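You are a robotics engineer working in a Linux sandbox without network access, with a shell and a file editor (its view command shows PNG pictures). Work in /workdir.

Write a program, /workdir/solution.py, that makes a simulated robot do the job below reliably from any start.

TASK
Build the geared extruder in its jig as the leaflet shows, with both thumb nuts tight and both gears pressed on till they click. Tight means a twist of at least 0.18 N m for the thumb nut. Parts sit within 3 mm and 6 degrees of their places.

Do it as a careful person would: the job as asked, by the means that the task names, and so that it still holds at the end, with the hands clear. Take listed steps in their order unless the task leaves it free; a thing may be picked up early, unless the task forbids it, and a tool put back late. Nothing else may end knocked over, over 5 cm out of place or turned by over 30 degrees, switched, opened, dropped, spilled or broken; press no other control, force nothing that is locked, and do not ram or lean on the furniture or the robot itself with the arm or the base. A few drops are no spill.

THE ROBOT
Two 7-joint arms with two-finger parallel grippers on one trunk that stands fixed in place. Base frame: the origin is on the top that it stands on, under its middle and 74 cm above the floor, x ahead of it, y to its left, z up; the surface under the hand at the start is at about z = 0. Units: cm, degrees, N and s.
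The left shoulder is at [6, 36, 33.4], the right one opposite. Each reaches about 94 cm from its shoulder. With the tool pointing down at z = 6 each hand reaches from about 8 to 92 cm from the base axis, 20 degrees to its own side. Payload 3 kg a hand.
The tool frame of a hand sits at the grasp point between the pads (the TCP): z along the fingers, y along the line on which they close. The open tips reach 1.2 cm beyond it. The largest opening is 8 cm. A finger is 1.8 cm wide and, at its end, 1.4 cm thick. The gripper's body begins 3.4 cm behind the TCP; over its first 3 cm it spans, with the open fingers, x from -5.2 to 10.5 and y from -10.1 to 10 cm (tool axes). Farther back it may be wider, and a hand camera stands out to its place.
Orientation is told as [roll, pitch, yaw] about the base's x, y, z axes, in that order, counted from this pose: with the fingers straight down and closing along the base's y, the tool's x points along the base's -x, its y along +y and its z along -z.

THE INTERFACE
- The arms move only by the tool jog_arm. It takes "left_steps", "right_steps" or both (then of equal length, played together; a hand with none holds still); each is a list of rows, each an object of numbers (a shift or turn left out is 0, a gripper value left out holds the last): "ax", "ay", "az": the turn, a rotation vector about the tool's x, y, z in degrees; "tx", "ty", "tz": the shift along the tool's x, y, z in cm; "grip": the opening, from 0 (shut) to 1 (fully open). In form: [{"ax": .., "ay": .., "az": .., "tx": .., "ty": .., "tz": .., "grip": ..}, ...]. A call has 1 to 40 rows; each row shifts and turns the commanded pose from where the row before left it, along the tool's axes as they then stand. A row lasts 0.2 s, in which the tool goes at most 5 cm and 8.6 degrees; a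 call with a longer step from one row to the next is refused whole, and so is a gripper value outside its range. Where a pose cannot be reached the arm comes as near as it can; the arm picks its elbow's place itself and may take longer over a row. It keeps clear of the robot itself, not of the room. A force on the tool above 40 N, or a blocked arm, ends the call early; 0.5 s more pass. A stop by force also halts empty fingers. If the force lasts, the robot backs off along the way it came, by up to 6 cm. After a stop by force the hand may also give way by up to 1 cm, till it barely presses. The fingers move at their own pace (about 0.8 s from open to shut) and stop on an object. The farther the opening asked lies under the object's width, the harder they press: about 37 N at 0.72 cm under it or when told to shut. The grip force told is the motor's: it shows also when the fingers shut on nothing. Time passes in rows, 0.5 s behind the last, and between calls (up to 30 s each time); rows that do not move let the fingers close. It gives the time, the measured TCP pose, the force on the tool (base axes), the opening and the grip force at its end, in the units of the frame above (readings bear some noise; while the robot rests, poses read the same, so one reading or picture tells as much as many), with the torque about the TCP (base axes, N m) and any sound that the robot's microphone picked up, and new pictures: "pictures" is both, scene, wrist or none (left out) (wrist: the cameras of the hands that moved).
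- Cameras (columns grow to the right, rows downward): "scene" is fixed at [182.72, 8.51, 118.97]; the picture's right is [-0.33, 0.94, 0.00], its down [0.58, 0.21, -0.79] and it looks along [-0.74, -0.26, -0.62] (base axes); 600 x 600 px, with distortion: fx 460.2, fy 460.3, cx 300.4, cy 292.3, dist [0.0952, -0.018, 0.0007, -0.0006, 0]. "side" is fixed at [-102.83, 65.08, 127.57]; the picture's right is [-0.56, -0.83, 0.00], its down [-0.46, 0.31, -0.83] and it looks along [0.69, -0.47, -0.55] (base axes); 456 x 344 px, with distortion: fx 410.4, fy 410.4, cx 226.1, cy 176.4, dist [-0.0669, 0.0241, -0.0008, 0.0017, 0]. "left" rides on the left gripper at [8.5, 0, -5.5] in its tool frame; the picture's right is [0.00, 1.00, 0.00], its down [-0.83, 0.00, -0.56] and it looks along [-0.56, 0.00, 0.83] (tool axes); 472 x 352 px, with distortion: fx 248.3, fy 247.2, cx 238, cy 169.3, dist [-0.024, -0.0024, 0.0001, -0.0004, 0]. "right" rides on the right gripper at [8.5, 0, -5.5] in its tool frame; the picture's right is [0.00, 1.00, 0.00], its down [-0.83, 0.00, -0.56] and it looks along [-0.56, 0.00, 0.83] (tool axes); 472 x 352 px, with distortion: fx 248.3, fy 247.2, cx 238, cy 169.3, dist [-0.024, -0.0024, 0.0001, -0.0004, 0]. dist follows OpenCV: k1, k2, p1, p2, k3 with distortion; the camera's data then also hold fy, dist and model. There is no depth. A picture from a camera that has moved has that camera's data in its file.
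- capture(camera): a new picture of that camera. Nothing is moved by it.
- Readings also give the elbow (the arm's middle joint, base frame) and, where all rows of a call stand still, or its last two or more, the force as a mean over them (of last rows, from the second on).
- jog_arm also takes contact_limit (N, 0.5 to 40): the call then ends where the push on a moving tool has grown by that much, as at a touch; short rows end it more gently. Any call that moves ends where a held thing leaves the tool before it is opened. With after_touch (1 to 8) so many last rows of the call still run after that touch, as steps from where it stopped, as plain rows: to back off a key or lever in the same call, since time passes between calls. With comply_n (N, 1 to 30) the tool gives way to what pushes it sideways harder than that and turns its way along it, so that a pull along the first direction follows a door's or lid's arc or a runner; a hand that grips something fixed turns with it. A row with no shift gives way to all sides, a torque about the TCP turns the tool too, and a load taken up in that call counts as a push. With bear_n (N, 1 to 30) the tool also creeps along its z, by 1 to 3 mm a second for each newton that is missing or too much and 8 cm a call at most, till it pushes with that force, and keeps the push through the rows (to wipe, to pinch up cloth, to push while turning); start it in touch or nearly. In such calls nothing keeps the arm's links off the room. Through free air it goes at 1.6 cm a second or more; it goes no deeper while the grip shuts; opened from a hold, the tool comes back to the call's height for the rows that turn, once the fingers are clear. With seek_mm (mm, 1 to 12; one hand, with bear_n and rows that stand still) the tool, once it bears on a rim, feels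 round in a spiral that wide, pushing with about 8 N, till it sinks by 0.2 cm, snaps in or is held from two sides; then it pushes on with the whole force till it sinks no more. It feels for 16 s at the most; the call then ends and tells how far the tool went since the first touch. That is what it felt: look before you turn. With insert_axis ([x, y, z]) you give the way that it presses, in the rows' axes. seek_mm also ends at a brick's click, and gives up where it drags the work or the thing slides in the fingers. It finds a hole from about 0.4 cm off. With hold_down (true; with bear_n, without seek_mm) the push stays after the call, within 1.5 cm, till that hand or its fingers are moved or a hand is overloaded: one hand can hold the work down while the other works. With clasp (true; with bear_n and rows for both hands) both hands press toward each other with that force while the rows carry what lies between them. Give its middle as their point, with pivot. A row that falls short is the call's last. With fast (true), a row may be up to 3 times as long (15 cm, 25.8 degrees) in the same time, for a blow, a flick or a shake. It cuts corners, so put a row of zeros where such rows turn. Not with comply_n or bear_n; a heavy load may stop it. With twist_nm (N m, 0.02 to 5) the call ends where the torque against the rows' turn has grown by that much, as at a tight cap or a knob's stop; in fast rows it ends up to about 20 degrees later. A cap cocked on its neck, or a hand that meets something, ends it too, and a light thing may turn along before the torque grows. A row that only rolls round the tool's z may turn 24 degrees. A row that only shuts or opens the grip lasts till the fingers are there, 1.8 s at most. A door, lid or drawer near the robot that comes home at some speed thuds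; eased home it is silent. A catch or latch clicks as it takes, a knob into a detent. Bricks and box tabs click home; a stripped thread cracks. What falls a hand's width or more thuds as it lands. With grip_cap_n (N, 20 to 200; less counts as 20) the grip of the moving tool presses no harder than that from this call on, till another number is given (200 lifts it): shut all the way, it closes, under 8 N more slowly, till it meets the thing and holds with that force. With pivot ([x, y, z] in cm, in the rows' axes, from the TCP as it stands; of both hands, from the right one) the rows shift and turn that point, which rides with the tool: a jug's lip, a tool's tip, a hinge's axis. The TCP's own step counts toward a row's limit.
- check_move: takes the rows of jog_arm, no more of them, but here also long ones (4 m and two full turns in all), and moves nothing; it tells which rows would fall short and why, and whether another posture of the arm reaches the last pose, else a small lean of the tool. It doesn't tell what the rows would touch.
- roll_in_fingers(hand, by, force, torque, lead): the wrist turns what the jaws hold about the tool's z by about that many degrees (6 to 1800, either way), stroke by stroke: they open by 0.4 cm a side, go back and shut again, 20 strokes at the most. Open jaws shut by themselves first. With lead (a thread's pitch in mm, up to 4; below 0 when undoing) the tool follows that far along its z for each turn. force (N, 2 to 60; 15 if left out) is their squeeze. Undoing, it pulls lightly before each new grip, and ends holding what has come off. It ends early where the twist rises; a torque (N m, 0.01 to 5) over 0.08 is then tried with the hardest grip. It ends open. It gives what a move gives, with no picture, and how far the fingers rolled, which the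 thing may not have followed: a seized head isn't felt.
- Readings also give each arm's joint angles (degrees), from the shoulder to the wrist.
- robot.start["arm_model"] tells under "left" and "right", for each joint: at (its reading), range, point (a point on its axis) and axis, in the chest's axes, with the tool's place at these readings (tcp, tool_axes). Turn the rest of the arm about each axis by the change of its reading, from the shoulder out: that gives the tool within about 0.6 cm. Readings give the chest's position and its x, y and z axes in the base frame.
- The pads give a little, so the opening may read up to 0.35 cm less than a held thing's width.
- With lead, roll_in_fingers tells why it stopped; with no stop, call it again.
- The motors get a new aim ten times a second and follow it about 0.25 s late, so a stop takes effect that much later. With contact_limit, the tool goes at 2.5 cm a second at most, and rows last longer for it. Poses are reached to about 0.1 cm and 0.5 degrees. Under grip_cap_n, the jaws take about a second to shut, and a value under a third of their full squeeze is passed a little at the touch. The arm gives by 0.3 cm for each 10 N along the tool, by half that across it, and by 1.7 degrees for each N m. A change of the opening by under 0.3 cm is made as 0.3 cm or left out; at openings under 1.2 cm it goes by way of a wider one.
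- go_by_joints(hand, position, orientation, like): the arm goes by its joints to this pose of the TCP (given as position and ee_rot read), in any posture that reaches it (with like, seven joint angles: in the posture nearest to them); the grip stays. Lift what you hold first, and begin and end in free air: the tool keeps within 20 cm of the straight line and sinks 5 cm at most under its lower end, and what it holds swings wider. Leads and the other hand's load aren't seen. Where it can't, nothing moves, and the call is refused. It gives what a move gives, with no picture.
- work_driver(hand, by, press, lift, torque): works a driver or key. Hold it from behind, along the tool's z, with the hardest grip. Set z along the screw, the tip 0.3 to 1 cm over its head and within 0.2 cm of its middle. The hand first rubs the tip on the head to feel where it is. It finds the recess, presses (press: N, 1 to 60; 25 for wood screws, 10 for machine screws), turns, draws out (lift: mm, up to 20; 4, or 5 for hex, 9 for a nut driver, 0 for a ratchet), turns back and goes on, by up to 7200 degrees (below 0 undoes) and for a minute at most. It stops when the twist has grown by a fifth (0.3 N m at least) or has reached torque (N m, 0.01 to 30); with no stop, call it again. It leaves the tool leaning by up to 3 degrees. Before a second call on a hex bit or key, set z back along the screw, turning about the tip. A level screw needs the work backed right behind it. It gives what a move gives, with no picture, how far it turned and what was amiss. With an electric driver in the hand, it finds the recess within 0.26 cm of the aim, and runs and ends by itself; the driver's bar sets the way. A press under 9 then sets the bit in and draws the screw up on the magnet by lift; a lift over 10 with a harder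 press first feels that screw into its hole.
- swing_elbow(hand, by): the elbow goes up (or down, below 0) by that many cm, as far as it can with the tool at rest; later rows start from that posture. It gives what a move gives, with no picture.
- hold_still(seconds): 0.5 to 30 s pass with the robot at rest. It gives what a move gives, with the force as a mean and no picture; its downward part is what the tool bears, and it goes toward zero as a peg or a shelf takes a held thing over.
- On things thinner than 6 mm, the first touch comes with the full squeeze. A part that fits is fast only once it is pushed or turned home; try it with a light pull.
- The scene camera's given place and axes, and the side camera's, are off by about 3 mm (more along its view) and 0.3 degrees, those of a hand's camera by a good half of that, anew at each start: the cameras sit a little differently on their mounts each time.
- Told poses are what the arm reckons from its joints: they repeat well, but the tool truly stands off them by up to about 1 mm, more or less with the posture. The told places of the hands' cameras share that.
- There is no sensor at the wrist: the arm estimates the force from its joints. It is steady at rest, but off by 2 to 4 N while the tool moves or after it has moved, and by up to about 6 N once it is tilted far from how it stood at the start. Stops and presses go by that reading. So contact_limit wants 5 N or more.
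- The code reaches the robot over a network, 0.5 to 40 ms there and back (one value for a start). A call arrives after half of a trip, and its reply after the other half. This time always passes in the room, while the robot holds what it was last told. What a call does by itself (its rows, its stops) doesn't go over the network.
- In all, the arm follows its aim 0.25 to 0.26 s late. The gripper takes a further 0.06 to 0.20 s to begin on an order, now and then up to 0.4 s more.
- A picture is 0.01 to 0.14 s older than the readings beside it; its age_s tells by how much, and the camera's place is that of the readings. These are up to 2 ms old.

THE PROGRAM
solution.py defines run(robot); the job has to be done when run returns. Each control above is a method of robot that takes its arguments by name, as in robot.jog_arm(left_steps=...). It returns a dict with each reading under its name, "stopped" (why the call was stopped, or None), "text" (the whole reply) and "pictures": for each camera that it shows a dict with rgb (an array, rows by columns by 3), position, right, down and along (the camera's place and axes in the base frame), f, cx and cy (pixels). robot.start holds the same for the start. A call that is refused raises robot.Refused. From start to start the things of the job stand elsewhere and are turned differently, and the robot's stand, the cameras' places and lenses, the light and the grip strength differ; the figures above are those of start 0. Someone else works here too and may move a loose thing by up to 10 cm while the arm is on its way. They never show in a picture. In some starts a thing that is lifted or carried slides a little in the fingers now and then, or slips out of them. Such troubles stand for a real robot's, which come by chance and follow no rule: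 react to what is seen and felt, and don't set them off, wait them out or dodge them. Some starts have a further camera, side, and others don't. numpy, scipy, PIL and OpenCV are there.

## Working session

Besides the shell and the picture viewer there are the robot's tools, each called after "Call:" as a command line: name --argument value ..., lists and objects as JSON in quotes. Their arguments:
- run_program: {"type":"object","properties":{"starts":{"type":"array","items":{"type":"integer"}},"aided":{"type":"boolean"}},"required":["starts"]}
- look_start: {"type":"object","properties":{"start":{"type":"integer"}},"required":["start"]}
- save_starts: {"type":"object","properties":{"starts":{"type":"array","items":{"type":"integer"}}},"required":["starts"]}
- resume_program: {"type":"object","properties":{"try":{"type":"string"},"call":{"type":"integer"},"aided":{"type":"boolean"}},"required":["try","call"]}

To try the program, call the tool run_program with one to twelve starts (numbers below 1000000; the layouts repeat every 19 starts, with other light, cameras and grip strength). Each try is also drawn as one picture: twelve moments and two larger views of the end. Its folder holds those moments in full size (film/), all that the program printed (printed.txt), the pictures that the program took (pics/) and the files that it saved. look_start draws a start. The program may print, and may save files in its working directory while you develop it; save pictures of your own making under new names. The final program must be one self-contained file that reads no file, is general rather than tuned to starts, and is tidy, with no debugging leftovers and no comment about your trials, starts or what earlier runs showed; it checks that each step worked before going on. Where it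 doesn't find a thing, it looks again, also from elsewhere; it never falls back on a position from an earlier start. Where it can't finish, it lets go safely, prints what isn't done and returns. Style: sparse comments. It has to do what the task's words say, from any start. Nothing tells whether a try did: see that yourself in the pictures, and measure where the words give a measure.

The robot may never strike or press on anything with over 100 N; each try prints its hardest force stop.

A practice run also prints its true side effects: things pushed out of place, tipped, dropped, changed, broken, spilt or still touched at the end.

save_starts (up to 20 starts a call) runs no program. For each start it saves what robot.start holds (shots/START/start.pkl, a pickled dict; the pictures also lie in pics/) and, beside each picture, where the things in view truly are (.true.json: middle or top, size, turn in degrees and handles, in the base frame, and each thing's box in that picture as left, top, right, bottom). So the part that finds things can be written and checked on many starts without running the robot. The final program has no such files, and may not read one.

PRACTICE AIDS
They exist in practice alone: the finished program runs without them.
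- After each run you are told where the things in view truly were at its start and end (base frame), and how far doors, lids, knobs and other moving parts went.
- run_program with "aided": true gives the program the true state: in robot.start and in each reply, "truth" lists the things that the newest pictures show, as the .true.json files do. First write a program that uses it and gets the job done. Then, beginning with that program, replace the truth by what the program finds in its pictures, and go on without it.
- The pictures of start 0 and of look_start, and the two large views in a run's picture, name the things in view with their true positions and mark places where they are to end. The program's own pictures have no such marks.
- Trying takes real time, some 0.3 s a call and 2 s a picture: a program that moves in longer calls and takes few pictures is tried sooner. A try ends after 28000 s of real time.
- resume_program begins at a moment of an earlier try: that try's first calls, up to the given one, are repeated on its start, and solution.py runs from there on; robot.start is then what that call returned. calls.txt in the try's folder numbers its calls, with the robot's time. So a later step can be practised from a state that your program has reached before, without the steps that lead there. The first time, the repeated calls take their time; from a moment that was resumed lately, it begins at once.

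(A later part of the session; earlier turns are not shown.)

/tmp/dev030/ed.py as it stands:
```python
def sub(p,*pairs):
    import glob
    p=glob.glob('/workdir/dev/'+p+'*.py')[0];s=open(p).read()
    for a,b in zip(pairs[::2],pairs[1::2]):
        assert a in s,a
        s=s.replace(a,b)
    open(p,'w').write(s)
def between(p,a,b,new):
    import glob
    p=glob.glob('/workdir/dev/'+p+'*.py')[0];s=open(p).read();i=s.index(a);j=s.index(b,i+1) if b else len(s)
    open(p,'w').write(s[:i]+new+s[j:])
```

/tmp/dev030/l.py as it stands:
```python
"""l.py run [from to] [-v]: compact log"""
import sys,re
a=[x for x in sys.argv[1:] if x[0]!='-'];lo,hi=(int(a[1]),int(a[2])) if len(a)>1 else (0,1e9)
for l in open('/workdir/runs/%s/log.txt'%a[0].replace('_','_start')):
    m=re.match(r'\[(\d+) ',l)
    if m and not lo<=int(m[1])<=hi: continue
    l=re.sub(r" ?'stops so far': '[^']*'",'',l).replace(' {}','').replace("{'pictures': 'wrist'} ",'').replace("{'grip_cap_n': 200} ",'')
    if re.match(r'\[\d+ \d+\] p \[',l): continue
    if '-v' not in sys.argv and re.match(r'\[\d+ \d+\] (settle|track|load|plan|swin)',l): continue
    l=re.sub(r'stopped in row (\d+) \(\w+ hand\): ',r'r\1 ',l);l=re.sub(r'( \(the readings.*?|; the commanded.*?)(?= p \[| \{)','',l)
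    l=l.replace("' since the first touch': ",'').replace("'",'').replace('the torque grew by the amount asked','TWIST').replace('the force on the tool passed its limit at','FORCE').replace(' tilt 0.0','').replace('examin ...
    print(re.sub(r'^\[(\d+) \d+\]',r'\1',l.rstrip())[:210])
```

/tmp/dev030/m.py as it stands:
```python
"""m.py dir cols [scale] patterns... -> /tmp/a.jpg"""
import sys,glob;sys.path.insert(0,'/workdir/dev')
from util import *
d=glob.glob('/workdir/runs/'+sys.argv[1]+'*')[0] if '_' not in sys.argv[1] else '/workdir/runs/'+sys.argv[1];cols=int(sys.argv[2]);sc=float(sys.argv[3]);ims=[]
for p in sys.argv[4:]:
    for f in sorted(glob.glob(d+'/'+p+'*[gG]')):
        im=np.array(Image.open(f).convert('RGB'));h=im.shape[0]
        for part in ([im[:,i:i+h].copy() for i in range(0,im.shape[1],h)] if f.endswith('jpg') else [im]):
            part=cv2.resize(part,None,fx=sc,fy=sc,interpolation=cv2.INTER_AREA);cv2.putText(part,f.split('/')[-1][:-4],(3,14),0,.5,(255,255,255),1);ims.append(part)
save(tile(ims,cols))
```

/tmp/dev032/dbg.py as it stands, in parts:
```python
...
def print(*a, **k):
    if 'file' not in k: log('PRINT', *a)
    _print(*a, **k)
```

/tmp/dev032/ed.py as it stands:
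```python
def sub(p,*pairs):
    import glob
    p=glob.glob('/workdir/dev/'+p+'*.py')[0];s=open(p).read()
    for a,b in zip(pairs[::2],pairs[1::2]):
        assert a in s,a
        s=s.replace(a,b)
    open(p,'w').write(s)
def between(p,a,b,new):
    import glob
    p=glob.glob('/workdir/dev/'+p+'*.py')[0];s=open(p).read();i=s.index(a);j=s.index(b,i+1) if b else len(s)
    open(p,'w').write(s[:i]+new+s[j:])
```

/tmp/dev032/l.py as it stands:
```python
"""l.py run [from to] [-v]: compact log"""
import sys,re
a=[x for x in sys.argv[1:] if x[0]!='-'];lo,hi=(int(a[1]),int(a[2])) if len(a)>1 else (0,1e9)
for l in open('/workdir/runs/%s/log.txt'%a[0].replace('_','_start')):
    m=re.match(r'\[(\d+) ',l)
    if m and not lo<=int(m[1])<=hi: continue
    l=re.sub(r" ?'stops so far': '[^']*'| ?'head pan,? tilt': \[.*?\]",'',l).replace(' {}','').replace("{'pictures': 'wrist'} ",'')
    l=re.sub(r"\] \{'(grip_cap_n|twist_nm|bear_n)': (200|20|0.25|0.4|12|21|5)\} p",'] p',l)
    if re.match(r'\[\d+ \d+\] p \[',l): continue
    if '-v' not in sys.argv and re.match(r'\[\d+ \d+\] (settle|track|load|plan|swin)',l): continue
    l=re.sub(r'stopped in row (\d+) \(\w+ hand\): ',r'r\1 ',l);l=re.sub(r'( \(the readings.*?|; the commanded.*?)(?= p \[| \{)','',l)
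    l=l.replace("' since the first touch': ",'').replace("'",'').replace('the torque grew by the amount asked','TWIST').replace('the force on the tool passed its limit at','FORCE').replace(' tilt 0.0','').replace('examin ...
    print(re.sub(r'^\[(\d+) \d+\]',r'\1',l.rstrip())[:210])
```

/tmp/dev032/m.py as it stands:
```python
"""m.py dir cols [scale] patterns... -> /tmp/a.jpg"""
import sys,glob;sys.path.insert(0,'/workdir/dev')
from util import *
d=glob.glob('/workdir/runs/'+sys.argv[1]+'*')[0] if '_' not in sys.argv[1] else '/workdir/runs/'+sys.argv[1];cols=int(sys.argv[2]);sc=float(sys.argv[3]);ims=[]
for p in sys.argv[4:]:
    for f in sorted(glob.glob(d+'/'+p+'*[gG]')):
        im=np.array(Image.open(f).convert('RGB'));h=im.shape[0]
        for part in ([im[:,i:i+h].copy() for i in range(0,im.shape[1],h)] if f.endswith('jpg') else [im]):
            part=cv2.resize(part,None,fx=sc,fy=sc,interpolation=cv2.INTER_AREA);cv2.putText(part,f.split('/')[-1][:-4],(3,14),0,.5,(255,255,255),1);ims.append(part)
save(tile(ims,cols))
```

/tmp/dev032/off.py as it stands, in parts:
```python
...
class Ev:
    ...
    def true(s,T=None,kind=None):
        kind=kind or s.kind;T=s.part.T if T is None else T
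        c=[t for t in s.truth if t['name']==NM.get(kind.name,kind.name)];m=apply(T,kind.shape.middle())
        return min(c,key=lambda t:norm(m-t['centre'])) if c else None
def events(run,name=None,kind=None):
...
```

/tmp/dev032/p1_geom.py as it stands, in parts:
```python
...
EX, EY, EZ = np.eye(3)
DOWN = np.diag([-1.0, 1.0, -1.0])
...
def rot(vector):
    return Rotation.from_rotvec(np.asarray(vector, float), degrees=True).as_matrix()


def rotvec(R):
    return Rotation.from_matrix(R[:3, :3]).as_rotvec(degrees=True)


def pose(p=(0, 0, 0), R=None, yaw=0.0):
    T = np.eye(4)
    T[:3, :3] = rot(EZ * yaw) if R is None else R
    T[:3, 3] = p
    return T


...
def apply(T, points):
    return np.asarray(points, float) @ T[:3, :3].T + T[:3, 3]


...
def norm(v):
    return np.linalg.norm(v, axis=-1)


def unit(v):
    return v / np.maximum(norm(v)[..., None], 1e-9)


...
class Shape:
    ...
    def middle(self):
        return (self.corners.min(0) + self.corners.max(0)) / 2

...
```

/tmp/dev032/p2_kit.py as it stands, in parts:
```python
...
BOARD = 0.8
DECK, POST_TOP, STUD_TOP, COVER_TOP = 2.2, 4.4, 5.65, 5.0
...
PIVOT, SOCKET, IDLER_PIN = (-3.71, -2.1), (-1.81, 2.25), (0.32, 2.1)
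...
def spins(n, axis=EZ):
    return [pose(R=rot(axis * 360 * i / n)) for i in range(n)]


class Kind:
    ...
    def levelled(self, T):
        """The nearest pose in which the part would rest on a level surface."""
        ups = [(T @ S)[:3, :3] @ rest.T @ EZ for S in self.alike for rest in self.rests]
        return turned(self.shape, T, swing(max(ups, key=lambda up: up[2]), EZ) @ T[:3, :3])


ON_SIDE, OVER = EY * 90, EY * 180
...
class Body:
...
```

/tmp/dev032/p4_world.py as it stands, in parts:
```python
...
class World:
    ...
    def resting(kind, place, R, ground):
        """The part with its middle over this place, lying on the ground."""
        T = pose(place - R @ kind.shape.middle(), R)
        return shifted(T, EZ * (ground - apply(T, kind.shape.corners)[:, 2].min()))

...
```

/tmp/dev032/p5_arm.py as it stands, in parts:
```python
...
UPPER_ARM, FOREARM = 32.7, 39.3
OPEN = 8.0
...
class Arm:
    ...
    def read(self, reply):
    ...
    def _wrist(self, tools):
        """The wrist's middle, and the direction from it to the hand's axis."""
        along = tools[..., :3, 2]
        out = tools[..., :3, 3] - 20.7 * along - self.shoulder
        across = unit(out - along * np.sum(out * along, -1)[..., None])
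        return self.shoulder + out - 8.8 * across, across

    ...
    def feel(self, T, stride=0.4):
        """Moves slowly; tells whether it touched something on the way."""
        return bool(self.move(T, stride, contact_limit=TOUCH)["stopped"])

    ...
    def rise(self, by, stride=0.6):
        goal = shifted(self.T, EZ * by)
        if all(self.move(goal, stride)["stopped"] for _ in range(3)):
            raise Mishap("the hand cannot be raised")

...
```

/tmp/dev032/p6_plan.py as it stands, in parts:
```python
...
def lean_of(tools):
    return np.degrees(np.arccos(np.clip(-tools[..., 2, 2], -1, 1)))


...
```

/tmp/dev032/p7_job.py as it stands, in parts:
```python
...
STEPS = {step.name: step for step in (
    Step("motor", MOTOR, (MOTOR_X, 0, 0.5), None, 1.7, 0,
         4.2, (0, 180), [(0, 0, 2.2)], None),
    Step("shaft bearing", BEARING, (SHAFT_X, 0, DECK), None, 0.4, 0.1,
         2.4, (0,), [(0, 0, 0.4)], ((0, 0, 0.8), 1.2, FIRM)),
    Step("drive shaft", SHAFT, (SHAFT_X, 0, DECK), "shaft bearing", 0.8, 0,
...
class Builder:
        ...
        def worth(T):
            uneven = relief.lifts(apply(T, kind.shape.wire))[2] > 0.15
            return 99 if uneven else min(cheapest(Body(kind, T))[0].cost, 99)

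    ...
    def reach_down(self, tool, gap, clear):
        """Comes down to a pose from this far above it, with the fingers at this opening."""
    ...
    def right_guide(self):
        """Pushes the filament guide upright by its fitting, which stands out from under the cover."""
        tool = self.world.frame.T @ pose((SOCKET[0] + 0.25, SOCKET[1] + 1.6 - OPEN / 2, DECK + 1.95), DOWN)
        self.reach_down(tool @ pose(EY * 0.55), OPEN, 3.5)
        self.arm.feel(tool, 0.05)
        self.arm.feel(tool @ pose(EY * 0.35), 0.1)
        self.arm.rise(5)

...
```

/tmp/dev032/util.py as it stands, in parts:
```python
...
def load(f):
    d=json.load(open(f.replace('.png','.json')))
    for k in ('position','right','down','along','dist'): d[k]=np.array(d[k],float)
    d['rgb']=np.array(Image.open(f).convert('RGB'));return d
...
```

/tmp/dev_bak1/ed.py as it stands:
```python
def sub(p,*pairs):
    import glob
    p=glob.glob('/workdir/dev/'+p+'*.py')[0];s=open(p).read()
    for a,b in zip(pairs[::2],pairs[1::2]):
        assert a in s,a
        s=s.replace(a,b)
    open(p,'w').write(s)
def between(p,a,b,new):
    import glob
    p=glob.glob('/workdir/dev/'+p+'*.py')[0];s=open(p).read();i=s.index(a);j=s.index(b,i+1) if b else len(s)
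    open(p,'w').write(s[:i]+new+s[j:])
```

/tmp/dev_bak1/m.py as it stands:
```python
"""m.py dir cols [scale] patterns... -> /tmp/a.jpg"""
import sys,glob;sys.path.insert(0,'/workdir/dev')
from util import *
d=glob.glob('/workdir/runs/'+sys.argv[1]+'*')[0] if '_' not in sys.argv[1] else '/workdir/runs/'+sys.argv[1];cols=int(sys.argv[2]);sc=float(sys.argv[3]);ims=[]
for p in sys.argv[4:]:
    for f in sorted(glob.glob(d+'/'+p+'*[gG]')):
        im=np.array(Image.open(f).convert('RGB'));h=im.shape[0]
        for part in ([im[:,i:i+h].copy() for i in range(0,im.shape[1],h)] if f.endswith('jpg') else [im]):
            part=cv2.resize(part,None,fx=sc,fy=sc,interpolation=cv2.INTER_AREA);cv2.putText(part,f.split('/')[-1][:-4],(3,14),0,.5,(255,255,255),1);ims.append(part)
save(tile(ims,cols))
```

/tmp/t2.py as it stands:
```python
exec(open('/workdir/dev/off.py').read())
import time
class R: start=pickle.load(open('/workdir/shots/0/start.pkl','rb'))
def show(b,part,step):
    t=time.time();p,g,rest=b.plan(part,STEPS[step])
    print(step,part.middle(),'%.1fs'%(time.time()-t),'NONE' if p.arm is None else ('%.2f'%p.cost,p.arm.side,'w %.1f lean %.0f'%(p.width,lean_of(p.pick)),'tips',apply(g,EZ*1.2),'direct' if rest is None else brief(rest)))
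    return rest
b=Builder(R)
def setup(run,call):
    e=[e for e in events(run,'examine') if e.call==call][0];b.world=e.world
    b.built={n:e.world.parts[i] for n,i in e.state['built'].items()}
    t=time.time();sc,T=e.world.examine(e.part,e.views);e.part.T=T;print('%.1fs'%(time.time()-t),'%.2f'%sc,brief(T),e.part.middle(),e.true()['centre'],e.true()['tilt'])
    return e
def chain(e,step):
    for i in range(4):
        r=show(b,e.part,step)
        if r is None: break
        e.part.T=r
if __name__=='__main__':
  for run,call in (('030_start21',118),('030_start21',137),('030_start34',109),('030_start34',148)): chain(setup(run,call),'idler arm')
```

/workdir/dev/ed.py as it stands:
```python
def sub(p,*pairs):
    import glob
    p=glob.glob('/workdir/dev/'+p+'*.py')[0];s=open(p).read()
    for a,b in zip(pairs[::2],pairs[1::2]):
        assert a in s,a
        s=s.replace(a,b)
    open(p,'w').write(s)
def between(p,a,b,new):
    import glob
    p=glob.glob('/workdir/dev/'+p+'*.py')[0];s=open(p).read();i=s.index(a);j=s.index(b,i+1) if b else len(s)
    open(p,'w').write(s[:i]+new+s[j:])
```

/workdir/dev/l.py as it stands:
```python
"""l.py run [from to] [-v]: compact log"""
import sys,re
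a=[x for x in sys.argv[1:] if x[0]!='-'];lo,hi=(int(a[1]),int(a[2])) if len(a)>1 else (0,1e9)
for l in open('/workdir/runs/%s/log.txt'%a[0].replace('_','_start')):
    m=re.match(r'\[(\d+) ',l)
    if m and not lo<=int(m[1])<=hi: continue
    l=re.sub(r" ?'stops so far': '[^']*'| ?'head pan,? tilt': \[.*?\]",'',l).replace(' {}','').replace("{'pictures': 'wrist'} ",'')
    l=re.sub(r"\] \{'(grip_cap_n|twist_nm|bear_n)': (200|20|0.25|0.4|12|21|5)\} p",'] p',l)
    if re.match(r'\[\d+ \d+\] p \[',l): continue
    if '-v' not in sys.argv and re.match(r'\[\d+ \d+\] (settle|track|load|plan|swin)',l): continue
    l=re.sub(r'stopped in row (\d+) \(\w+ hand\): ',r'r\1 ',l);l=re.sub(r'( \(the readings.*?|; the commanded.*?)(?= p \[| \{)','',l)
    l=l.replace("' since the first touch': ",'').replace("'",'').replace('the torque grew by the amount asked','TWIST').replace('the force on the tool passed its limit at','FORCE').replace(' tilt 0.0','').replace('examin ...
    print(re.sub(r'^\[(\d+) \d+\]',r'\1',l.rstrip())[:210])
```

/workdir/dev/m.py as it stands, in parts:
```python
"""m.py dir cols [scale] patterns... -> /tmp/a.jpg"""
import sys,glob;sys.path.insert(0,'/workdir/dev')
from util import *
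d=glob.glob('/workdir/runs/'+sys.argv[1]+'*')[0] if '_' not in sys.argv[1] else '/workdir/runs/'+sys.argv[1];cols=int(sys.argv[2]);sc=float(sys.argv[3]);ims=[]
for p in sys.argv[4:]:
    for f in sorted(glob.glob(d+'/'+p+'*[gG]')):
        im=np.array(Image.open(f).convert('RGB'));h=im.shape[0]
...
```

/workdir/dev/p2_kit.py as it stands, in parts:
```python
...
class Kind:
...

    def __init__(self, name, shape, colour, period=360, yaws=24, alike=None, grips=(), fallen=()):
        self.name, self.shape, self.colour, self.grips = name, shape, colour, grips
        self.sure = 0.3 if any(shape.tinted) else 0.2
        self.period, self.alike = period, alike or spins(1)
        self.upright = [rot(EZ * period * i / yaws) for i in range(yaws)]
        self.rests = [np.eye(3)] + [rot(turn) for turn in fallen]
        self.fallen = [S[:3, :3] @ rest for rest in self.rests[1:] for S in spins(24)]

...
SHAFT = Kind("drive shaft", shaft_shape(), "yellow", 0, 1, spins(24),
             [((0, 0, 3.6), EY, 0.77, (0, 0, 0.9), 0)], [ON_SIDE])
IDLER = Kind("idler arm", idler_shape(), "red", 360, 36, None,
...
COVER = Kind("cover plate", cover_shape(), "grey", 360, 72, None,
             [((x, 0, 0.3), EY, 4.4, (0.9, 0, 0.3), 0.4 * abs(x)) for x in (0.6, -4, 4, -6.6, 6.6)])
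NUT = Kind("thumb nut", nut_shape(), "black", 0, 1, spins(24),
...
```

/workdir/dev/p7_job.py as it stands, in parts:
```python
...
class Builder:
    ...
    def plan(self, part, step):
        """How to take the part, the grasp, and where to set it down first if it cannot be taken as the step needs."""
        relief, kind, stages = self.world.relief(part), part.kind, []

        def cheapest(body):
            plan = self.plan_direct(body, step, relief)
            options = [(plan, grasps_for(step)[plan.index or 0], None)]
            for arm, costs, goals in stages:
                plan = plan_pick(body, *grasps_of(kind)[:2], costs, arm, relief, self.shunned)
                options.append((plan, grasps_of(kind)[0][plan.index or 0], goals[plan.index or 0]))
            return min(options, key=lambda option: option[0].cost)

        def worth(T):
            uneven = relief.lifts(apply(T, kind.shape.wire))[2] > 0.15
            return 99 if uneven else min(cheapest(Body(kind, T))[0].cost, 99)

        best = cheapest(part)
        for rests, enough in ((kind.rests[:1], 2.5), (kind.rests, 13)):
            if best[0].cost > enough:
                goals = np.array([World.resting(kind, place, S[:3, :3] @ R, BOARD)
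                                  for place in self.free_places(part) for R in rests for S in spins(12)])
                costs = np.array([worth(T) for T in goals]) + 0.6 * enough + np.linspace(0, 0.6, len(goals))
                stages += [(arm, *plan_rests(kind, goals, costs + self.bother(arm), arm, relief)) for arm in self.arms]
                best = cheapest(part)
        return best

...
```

```bash
cd /workdir && python3 dev/m.py 032_start47 2 0.75 d283_ex d294_ex d453_ex d662_ex
```

```text
(no output)
```

View /tmp/a.jpg

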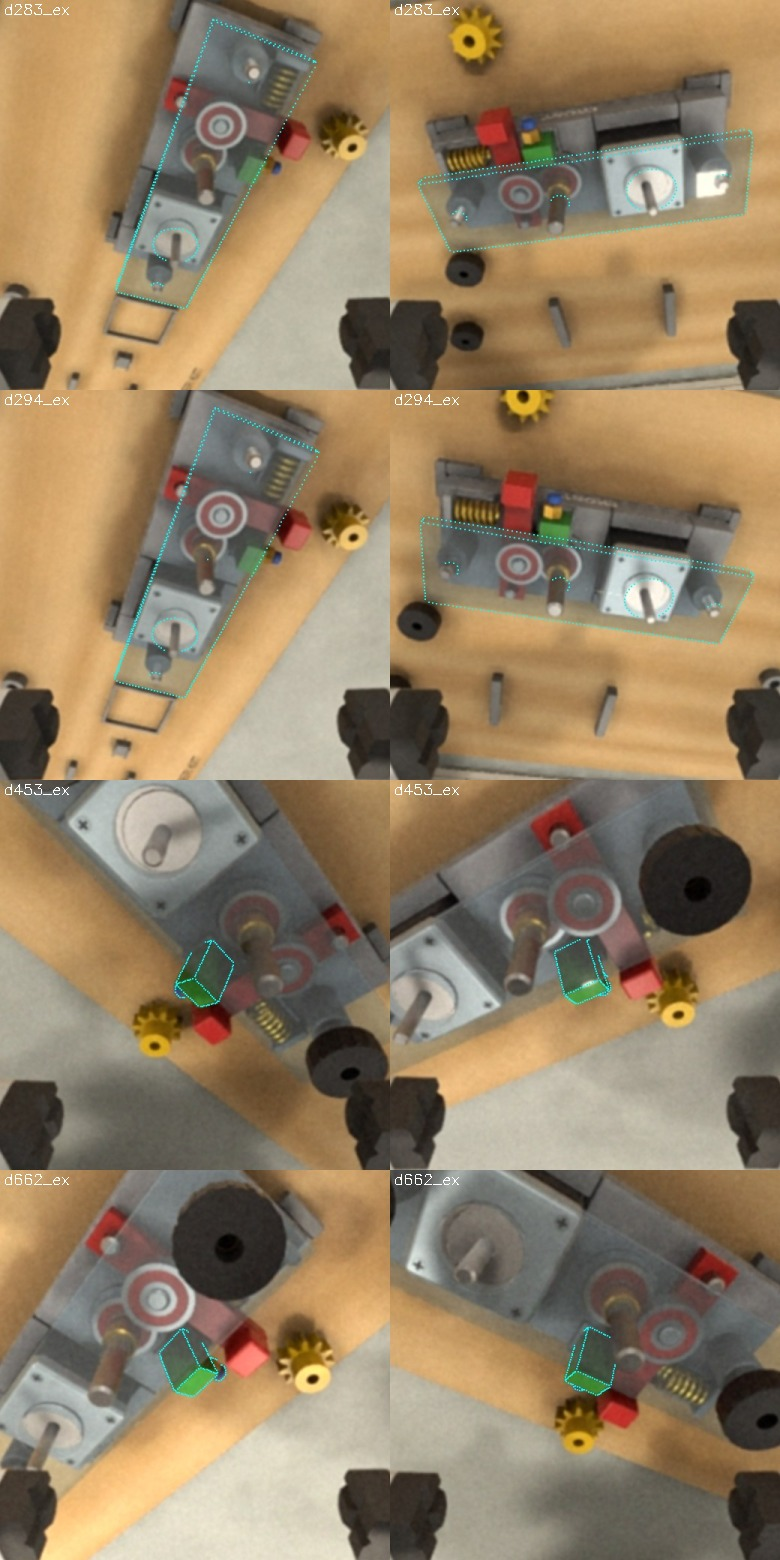

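```bash
cd /workdir && cat > /tmp/e1.py <<'EOF'
exec(open('dev/ed.py').read())
between('p7','    def right_guide(self):','    def advance','''    def right_guide(self):
        """Strokes the filament guide upright by its fitting, which stands out from under the cover."""
        tool = self.world.frame.T @ pose((SOCKET[0], SOCKET[1] + 1.55 - OPEN / 2, DECK + 2.15), DOWN)
        self.reach_down(tool @ pose((0, 0.6, 1.1)), OPEN, 4.5)
        self.arm.feel(tool, 0.08)
        self.arm.feel(tool @ pose(EY * 0.4), 0.05)
        self.arm.rise(5)

''')
EOF
python3 /tmp/e1.py
grep -n "STEP\|STOP" runs/032_start48/log.txt | grep -v torque | cut -c1-200; echo; grep -B6 -A3 "did not get" runs/032_start51/log.txt | cut -c1-230; echo; grep -h "ELBOW\|swin" runs/032_start61/log.txt | cut -c1-160 | head; python3 - <<'EOF'
import pickle
for r in ('032_start61','032_start42'):
    last=None
    for e in pickle.load(open('/workdir/runs/%s/events.pkl'%r,'rb')):
        t=[t['centre'] for t in e[4] if t['name']=='extruder leaflet']
        if t and t!=last: print(r,'prev',pc if last else None,'call',e[3]['calls'],e[0],t,e[3]['leaflet'][:3,3].round(1));last=t
        if t: pc=e[3]['calls']
EOF
```

```text
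15:[22 41] === STEP 0 motor real 122
45:[73 192] === STEP 1 shaft bearing real 381
66:[104 271] {'bear_n': 1} STOP:stopped in row 3 (right hand): the force on the tool passed its limit at 40 N (the readings are from after the stop); the commanded pose is now the me p [46.48 5.99 5.0
70:[110 281] === STEP 2 drive shaft real 569
86:[133 334] === STEP 3 idler arm real 669
112:[175 430] === STEP 4 idler bearing real 809
137:[212 528] === STEP 5 idler arm real 986
141:[216 537] === STEP 6 spring real 998
170:[261 650] === STEP 7 filament guide real 1177
185:[284 714] === STEP 8 cover plate real 1311
200:[307 782] === STEP 9 first thumb nut real 1434
230:[388 1024] === STEP 10 second thumb nut real 2073
267:[483 1278] === STEP 11 filament guide real 2761
319:[564 1524] === STEP 12 small gear real 3136
344:[601 1614] === STEP 13 large gear real 3281
367:[637 1693] === STEP 14 filament guide real 3418

[506 1357] === STEP 13 large gear real 2883
[506 1357] plan 1.94 left gap 3.8 yaw -135 lean 12 direct
[511 1375] examine large gear 0.71 [9.97 7.48 0.82] yaw 14.4 tilt 0.0 | true [10.0 7.5 1.9] yaw -107.0 tilt 0 err [-0.03 -0.02 -0.03]
[511 1375] plan 2.45 right gap 3.8 yaw 99 lean 0 direct
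[512 1388] ELBOW right 37 [10. 7. 35.] bend 62 0 [20 -38 56 136 33 72 -41]
[513 1391] {' as far as the arm can': "row 5 (row 5: the arm would meet the robot's body; short by 0.8 cm and 0.0 degrees)"} p [9.95 7.48 16.28] F [0.2 0.1 -0.3] Tz -0.08 gap 7.96 [57.0 -1.5 28.1 149.3 0.9 32.1 -14.9]
[513 1391] PRINT large gear: the arm did not get there (None)
[513 1391] >> recover
[516 1395] plan 2.46 right gap 3.8 yaw 163 lean 0 direct
[520 1407] examine large gear 0.72 [9.91 7.48 0.82] yaw 14.4 tilt 0.0 | true [10.0 7.5 1.9] yaw -107.0 tilt 0 err [-0.09 -0.02 -0.03]

[24 66] ELBOW left 31 [60. -10. 12.] bend 49 0 [10 49 38 88 -35 55 -40]
[25 67] swin {'hand': 'left' 'by': 30} p [59.52 -9.55 12.01] F [2.0 0.9 -1.9] Tz -0.06 gap 7.99
[115 282] swin {'hand': 'right' 'by': 30} p [78.48 -15.48 9.49] F [-0.9 -0.5 -0.1] Tz -0.12 gap 7.99
[216 544] swin {'hand': 'right' 'by': 30} p [81.92 -1.13 6.5] F [-0.8 1.3 -1.1] Tz -0.1 gap 7.99
032_start61 prev None call 21 spot [[44.4, -30.3, 13.3]] [ 47.5 -20.9   0.4]
032_start61 prev 211 call 228 load [[44.3, -30.7, 13.3]] [ 47.5 -20.9   0.4]
032_start42 prev None call 22 spot [[44.4, -29.8, 13.3]] [ 45.  -20.3   0.4]
032_start42 prev 263 call 284 examine [[44.2, -30.7, 13.3]] [ 45.  -20.3   0.4]
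```

```bash
cd /workdir && cat > /tmp/t5.py <<'EOF'
__name__='x'
exec(open('/tmp/t2.py').read())
for r,a,z in (('032_start61',205,230),('032_start42',260,286)):
  for e in pickle.load(open('/workdir/runs/%s/events.pkl'%r,'rb')):
    if a<=e[3]['calls']<=z:
      for i,T,gap,side,_ in e[2]:
        arm=b.arms[side=='right'];w=arm._wrist(T)[0];o=w-arm.shoulder;d=norm(o);u=o/d
        al=(UPPER_ARM**2-FOREARM**2+d*d)/(2*d);h=np.sqrt(max(0,UPPER_ARM**2-al*al));el=arm.shoulder+al*u+h*unit(EZ-u*u[2])
        print(r[-2:],e[3]['calls'],e[0],side,T[:3,3].round(),'lean %.0f'%lean_of(T),'wrist',w.round(),'d %.1f'%d,'elbow',el.round(),[t['centre'] for t in e[4] if 'leaflet' in t['name']])
EOF
python3 /tmp/t5.py; python3 dev/l.py 032_61 205 230 | cut -c1-170; sed -n '15,44p;60,68p' runs/032_start48/log.txt | grep -v "settle\|track" | cut -c1-170; python3 - <<'EOF'
import json,glob
j=json.load(open(glob.glob('/workdir/shots/4/**/*scene.true.json',recursive=True)[0]))
print([t for t in (j['things'] if isinstance(j,dict) else j) if 'leaflet' in t['name']])
EOF
```

```text
61 211 track left [42.  7. 11.] lean 0 wrist [35. 13. 31.] d 37.4 elbow [17. 27. 63.] [[44.4, -30.3, 13.3]]
61 211 track left [42.  8. 11.] lean 0 wrist [35. 13. 31.] d 36.7 elbow [17. 28. 63.] [[44.4, -30.3, 13.3]]
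61 211 examine left [42.  7. 11.] lean 0 wrist [35. 13. 31.] d 37.4 elbow [17. 27. 63.] [[44.4, -30.3, 13.3]]
61 211 examine left [42.  8. 11.] lean 0 wrist [35. 13. 31.] d 36.7 elbow [17. 28. 63.] [[44.4, -30.3, 13.3]]
61 217 examine right [82. -1.  7.] lean 30 wrist [66. -8. 20.] d 67.2 elbow [ 35. -23.  40.] []
61 217 examine right [82. -1.  6.] lean 30 wrist [66. -9. 20.] d 66.9 elbow [ 35. -23.  40.] []
61 219 track right [86.  1.  5.] lean 45 wrist [67. -8. 13.] d 69.8 elbow [ 36. -22.  33.] []
61 225 load right [86.  1.  5.] lean 45 wrist [67. -8. 14.] d 69.8 elbow [ 36. -22.  33.] []
61 228 load right [34. -7.  5.] lean 45 wrist [29.  3. 25.] d 45.9 elbow [ 17. -16.  57.] [[44.3, -30.7, 13.3]]
42 263 track left [42.  7. 11.] lean 0 wrist [35. 13. 32.] d 37.2 elbow [17. 28. 63.] [[44.4, -29.8, 13.3]]
42 263 track left [43.  8. 11.] lean 0 wrist [36. 13. 32.] d 37.6 elbow [17. 27. 63.] [[44.4, -29.8, 13.3]]
42 263 examine left [42.  7. 11.] lean 0 wrist [35. 13. 32.] d 37.2 elbow [17. 28. 63.] [[44.4, -29.8, 13.3]]
42 263 examine left [43.  8. 11.] lean 0 wrist [36. 13. 32.] d 37.6 elbow [17. 27. 63.] [[44.4, -29.8, 13.3]]
42 268 examine right [82. -1.  7.] lean 30 wrist [66. -8. 20.] d 67.0 elbow [ 35. -23.  40.] []
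42 268 examine right [82. -1.  6.] lean 30 wrist [65. -9. 20.] d 66.7 elbow [ 35. -23.  41.] []
42 270 track right [85.  0.  5.] lean 45 wrist [66. -8. 13.] d 69.2 elbow [ 36. -22.  34.] []
42 276 load right [85.  0.  5.] lean 45 wrist [66. -8. 13.] d 69.2 elbow [ 36. -22.  34.] []
42 284 examine right [39. -3. 14.] lean 0 wrist [32. -9. 35.] d 37.7 elbow [ 14. -28.  64.] [[44.2, -30.7, 13.3]]
42 284 examine right [39. -3. 14.] lean 0 wrist [33. -9. 35.] d 37.9 elbow [ 14. -28.  64.] [[44.2, -30.7, 13.3]]
211 ex spring 0.61 [42.25 8.01 3.46] yaw 0.0 | true [42.3 8.1 3.6] yaw 0.0 tilt 7 err [-0.05 -0.09 -0.14]
211 MISFIT [0.09 -0.13 0.04] kit [-5.53 2.06 2.67] yaw -0.0
211 === STEP 7 filament guide real 946
217 ex filament guide 0.65 [85.66 0.55 0.06] yaw 115.0 | true [85.1 0.2 1.0] yaw -64.0 tilt 0 err [0.09 0.13 0.06]
222 {n something up to 4 N: } p [85.83 0.58 2.11] F [-0.8 2.7 -0.2] Tz -0.22 gap 2.77
225 >> set_down
230 TOUCH p [33.68 -6.79 2.82] F [-3.1 0.8 4.2] Tz -0.1 gap 1.35
[22 41] === STEP 0 motor real 122
[22 41] plan 1.08 right gap 5.6 yaw 63 lean 0 direct
[31 81] calibrated right [47.73 6. 0.8] yaw -0.1 tilt 0.0 mount [8.67 -0.17 -5.52]
[35 90] examine motor 0.65 [75.89 -14.22 0.74] yaw 63.5 tilt 0.0 | true [75.9 -14.3 4.0] yaw 154.0 tilt 0 err [-0.01 0.08 -0.05]
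[35 90] plan 0.18 right gap 5.6 yaw 63 lean 0 direct
[43 107] load gap 4.22 score 0.67 change [0. -0.01 -0.13] [0. 0.41 0.03] | true [75.9 -14.3 7.0] yaw 154.0 tilt 0 err [0.09 0.06 0.07]
[45 115] load gap 4.22 score 0.65 change [0.01 -0. -0.] [-0. -0. 0.04] | true [50.7 5.9 8.1] yaw 90.0 tilt 0 err [0.11 0.04 0.09]
[47 130] TOUCH p [50.91 6.01 4.6] F [-0.4 1.3 -2.3] Tz 0.0 gap 4.22
[47 130] inserted None at [0.05 -0.01 0.08] yaw -0.3 tilt 0.1
[54 142] examine motor 0.48 [50.63 6.66 1.4] yaw -1.2 tilt 10.9 | true [50.9 6.0 4.5] yaw 90.0 tilt 0 err [-0.01 0.12 0.05]
[54 142] MISFIT [0.12 0.05 10.92] kit [2.9 0.66 0.61] yaw -1.1 tilt 10.9
[54 142] plan 1.96 right gap 5.6 yaw -1 lean 5 direct
[62 164] load gap 4.22 score 0.48 change [0.04 0.02 -0.08] [-0.03 -4.69 0.11] | true [50.9 6.2 7.5] yaw 90.0 tilt 0 err [-0.02 0.01 0.1]
[64 169] load gap 4.22 score 0.55 change [0. 0.01 0.] [-0. -0. 0.05] | true [50.9 6.0 8.1] yaw 90.0 tilt 2 err [-0.04 0.03 0.12]
[66 181] TOUCH p [51.03 6.02 4.82] F [-0.2 0.0 -0.9] Tz -0.01 gap 4.18
[66 181] inserted None at [0.09 0.04 0.19] yaw 0.1 tilt 0.1
[73 192] examine motor 0.55 [50.96 6.07 1.27] yaw 0.4 tilt 0.0 | true [50.9 6.1 4.5] yaw 90.0 tilt 0 err [0.06 -0.03 -0.03]
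[73 192] MISFIT [0.06 -0.03 0.32] kit [3.23 0.05 0.47] yaw 0.3 tilt 0.0
[97 252] examine bearing 0.81 [46.3 5.86 3.12] yaw 5.1 tilt 0.0 | true [46.3 5.9 3.4] yaw 117.0 tilt 2 err [-0. -0.04 0.12]
[97 252] MISFIT [0.1 0.13 0.] kit [-1.38 -0.07 2.33] yaw 5.1 tilt 0.0
[97 252] >> press
[103 270] {'bear_n': 30} p [46.49 6.0 5.01] F [-8.9 -9.0 29.1] Tz 0.14 gap 1.16
[104 271] {'bear_n': 1} STOP:stopped in row 3 (right hand): the force on the tool passed its limit at 40 N (the readings are from after the stop); the commanded pose is n
[110 281] examine bearing 0.82 [46.35 5.93 3.08] yaw -12.0 tilt 0.0 | true [46.4 6.0 3.4] yaw 117.0 tilt 0 err [-0.05 -0.07 0.08]
[{'name': 'extruder leaflet', 'centre': [44.4, -30.3, 13.3], 'size': [42.0, 19.3, 26.5], 'yaw': 180.0, 'tilt': 0, 'foot_top_z': [0.0, 26.5], 'box': [262, 322, 388, 426]}]
```

```bash
cd /workdir && python3 - <<'EOF'
import pickle,glob
for r in sorted(glob.glob('/workdir/runs/03[02]_*')):
    last=None;out=[]
    for e in pickle.load(open(r+'/events.pkl','rb')):
        if 'filament guide' not in e[3]['built'] and e[3]['order']<8: continue
        t=[t['tilt'] for t in e[4] if t['name']=='filament guide']
        if t and (last is None or abs(t[0]-last)>4): out.append((pc if last is not None else None,e[3]['calls'],e[3]['order'],t[0]));last=t[0]
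        if t: pc=e[3]['calls']
    if len(out)>1: print(r[-11:],out)
EOF
sed -n '200,318p' runs/032_start48/log.txt | grep -v "settle\|track\|plan\|load\|MISFIT\|>> right" | sed 's/stopped in row//; s/(.* hand): the torque.*measured one//' | cut -c1-150
```

```text
032_start47 [(None, 264, 8, 0), (402, 449, 10, 26)]
032_start48 [(None, 288, 8, 0), (337, 388, 9, 26), (542, 553, 11, 13), (553, 564, 11, 0)]
[307 782] === STEP 9 first thumb nut real 1434
[311 794] examine thumb nut 0.74 [16.74 -0.72 0.89] yaw 12.0 tilt 0.0 | true [16.7 -0.7 1.6] yaw -67.0 tilt 0 err [0.04 -0.02 0.04]
[316 813] examine thumb nut 0.80 [16.71 -0.65 0.83] yaw 12.0 tilt 0.0 | true [16.7 -0.7 1.6] yaw -67.0 tilt 0 err [0.01 0.05 -0.02]
[328 839] TOUCH p [41.2 5.98 7.92] F [0.5 1.4 2.3] Tz 0.08 gap 2.45
[329 845] {'bear_n': 9 'seek_mm': 2} SANK {' since the first touch': [-0.04 -0.01 0.01]} p [41.16 5.97 7.92] F [0.8 0.9 0.9] Tz 0.03 gap 2.45
[329 845] inserted None at [-0.03 0.03 0.64] yaw -0.7 tilt 0.7
[337 861] examine thumb nut 0.43 [41.21 5.97 6.38] yaw 12.1 tilt 0.0 | true [41.2 6.0 7.1] yaw 129.0 tilt 0 err [0.01 -0.03 0.03]
[337 861] >> tighten
[355 919] {'twist_nm': 0.25} STOP: 5  p [41.09 5.95 7.66] F [-0.9 0.8 0.4] Tz -0.03 gap 2.45
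[369 968] {'twist_nm': 0.25} STOP: 4  p [41.05 5.9 7.53] F [-0.8 1.8 -1.1] Tz -0.06 gap 2.52
[379 1008] {'twist_nm': 0.25} STOP: 2  p [41.21 5.95 7.37] F [-1.4 1.3 -0.3] Tz -0.08 gap 2.38
[381 1013] {'twist_nm': 0.4} STOP: 5  p [41.19 5.93 7.37] F [-1.8 -0.3 1.5] Tz -0.08 gap 2.35
[388 1024] examine thumb nut 0.59 [41.2 5.96 5.84] yaw 12.0 tilt 0.0 | true [41.2 5.9 6.6] yaw -22.0 tilt 0 err [0. 0.06 -0.01]
[388 1024] === STEP 10 second thumb nut real 2073
[392 1037] examine thumb nut 0.73 [14.42 -11.6 0.78] yaw -7.0 tilt 0.0 | true [14.4 -11.6 1.6] yaw -63.0 tilt 0 err [0.02 0. -0.07]
[400 1055] >> set_down
[404 1064] TOUCH p [22.71 -1.94 2.37] F [-1.3 0.0 0.1] Tz 0.21 gap 2.35
[411 1075] examine thumb nut 0.79 [22.86 -2.18 0.81] yaw 0.0 tilt 0.0 | true [22.9 -2.2 1.6] yaw -39.0 tilt 0 err [-0.04 0.02 -0.04]
[423 1103] TOUCH p [54.35 5.97 8.15] F [-1.3 2.0 0.4] Tz 0.09 gap 2.35
[424 1113] {'bear_n': 9 'seek_mm': 2} SANK {' since the first touch': [0.01 -0.06 0.02]} p [54.34 5.9 8.19] F [0.2 0.9 0.0] Tz 0.07 gap 2.35
[424 1113] inserted None at [0.05 0.02 0.61] yaw 0.6 tilt 0.9
[432 1130] examine thumb nut 0.63 [54.34 5.92 6.37] yaw -127.5 tilt 0.0 | true [54.3 5.9 7.1] yaw 142.0 tilt 0 err [0.04 0.02 0.02]
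[432 1130] >> tighten
[460 1214] {'twist_nm': 0.25} STOP: 3  p [54.32 5.88 7.53] F [-2.0 1.4 0.8] Tz 0.0 gap 2.52
[474 1263] {'twist_nm': 0.25} STOP: 2  p [54.27 5.9 7.27] F [1.0 0.4 -0.3] Tz 0.05 gap 2.45
[476 1267] {'twist_nm': 0.4} STOP: 4  p [54.34 5.89 7.34] F [-0.6 3.2 0.4] Tz -0.23 gap 2.35
[483 1278] examine thumb nut 0.61 [54.4 5.96 5.83] yaw -12.0 tilt 0.0 | true [54.4 6.0 6.6] yaw -16.0 tilt 0 err [-0. -0.04 -0.02]
[483 1278] === STEP 11 filament guide real 2761
[487 1292] examine filament guide 0.52 [46.02 8.04 3.21] yaw -2.0 tilt 26.6 | true [46.0 9.0 3.8] yaw 180.0 tilt 26 err [0.03 -0.05 0.07]
[492 1312] TOUCH p [46.2 6.05 4.97] F [-0.8 2.2 -0.5] Tz -0.04 gap 7.99
[498 1324] examine filament guide 0.54 [46.03 7.97 3.24] yaw -1.4 tilt 26.6 | true [46.0 8.9 3.8] yaw -180.0 tilt 26 err [0.04 -0.02 0.11]
[503 1346] TOUCH p [46.23 6.05 5.04] F [-1.2 0.4 0.2] Tz -0.1 gap 7.99
[509 1358] examine filament guide 0.54 [46.03 7.97 3.23] yaw -1.8 tilt 27.3 | true [46.0 8.9 3.8] yaw -180.0 tilt 27 err [0.04 -0.01 0.08]
[514 1378] TOUCH p [46.24 6.06 4.95] F [-0.1 1.3 0.8] Tz 0.03 gap 7.99
[520 1390] examine filament guide 0.54 [46.06 8.01 3.2] yaw -0.7 tilt 25.1 | true [46.0 8.9 3.8] yaw -180.0 tilt 26 err [0.05 0. 0.09]
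[525 1410] TOUCH p [46.27 6.06 4.98] F [-0.9 1.7 -1.0] Tz -0.08 gap 7.99
[531 1422] examine filament guide 0.53 [46.02 7.96 3.26] yaw -1.9 tilt 27.2 | true [46.0 8.9 3.8] yaw -180.0 tilt 27 err [0.03 -0.03 0.12]
[536 1444] TOUCH p [46.25 6.05 5.02] F [-0.9 0.8 1.1] Tz -0.05 gap 7.99
[542 1456] examine filament guide 0.52 [46.01 7.94 3.26] yaw -1.9 tilt 27.3 | true [46.0 8.9 3.8] yaw -180.0 tilt 26 err [0.02 -0.05 0.11]
[547 1477] TOUCH p [46.25 6.07 5.02] F [-0.7 2.6 1.6] Tz -0.08 gap 7.99
[553 1490] examine filament guide 0.51 [45.98 8.04 3.12] yaw -1.3 tilt 13.0 | true [45.9 8.8 3.9] yaw -179.0 tilt 13 err [0.08 -0.03 0.08]
[564 1524] examine filament guide 0.52 [45.97 8.08 3.03] yaw -1.9 tilt 0.0 | true [45.9 8.6 4.0] yaw -180.0 tilt 0 err [0.09 -0.01 0.03]
```

```bash
cd /workdir && cat > /tmp/e1.py <<'EOF'
exec(open('dev/ed.py').read())
sub('p7','''        def worth(T):
            uneven''','''        def worth(T):
            T = World.resting(kind, apply(T, kind.shape.middle()), kind.levelled(T)[:3, :3], BOARD)
            uneven''','''        for rests, enough in ((kind.rests[:1], 2.5), (kind.rests, 13)):
            if best[0].cost > enough:''','''        for rests, enough in ((kind.rests[:1], 2.5), (kind.leaning, 9), (kind.rests, 18)):
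            if rests and best[0].cost > enough:''')
sub('p2','''        self.fallen = [S''','''        self.leaning = [rot(S[:3, 0] * 15) for S in spins(4)] if squat else []  # poses from which it falls upright
        self.fallen = [S''','grips=(), fallen=()):','grips=(), fallen=(), squat=True):',
'''(0, 0, 0.9), 0)], [ON_SIDE])''','''(0, 0, 0.9), 0)], [ON_SIDE], squat=False)''',
'''for x in (0.6, -4, 4, -6.6, 6.6)])''','''for x in (0.6, -4, 4, -6.6, 6.6)], squat=False)''')
EOF
python3 /tmp/e1.py; cat > /tmp/t6.py <<'EOF'
__name__='x'
exec(open('/tmp/t2.py').read())
e=setup('032_start42',304)
class E: pass
for name in sys.argv[1:]:
    k=STEPS[name].kind
    for i,R in enumerate(k.rests[1:]):
        print('--',name,rotvec(R))
        x=E();x.part=Body(k,World.resting(k,np.array([36.,-3,1]),rot(EZ*40)@R,BOARD));b.world.parts=[p for p in b.world.parts if p is not e.part]
        b.built.setdefault('small gear',x.part)
        chain(x,name)
EOF
(OMP_NUM_THREADS=1 python3 /tmp/t6.py "filament guide" "idler arm" motor > /tmp/o1 2>&1 &) ; OMP_NUM_THREADS=1 python3 /tmp/t6.py "shaft bearing" "drive shaft" spring "first thumb nut" "small gear" "large gear" > /tmp/o2 2>&1; sleep 60; cat /tmp/o1 /tmp/o2 | sed "s/array//; s/[',]//g; s/  */ /g" | cut -c1-150
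```

```text
Still running in the background as job /tmp/bash_jobs.1000/f6c6e3af49f5 (pid 8458).
```

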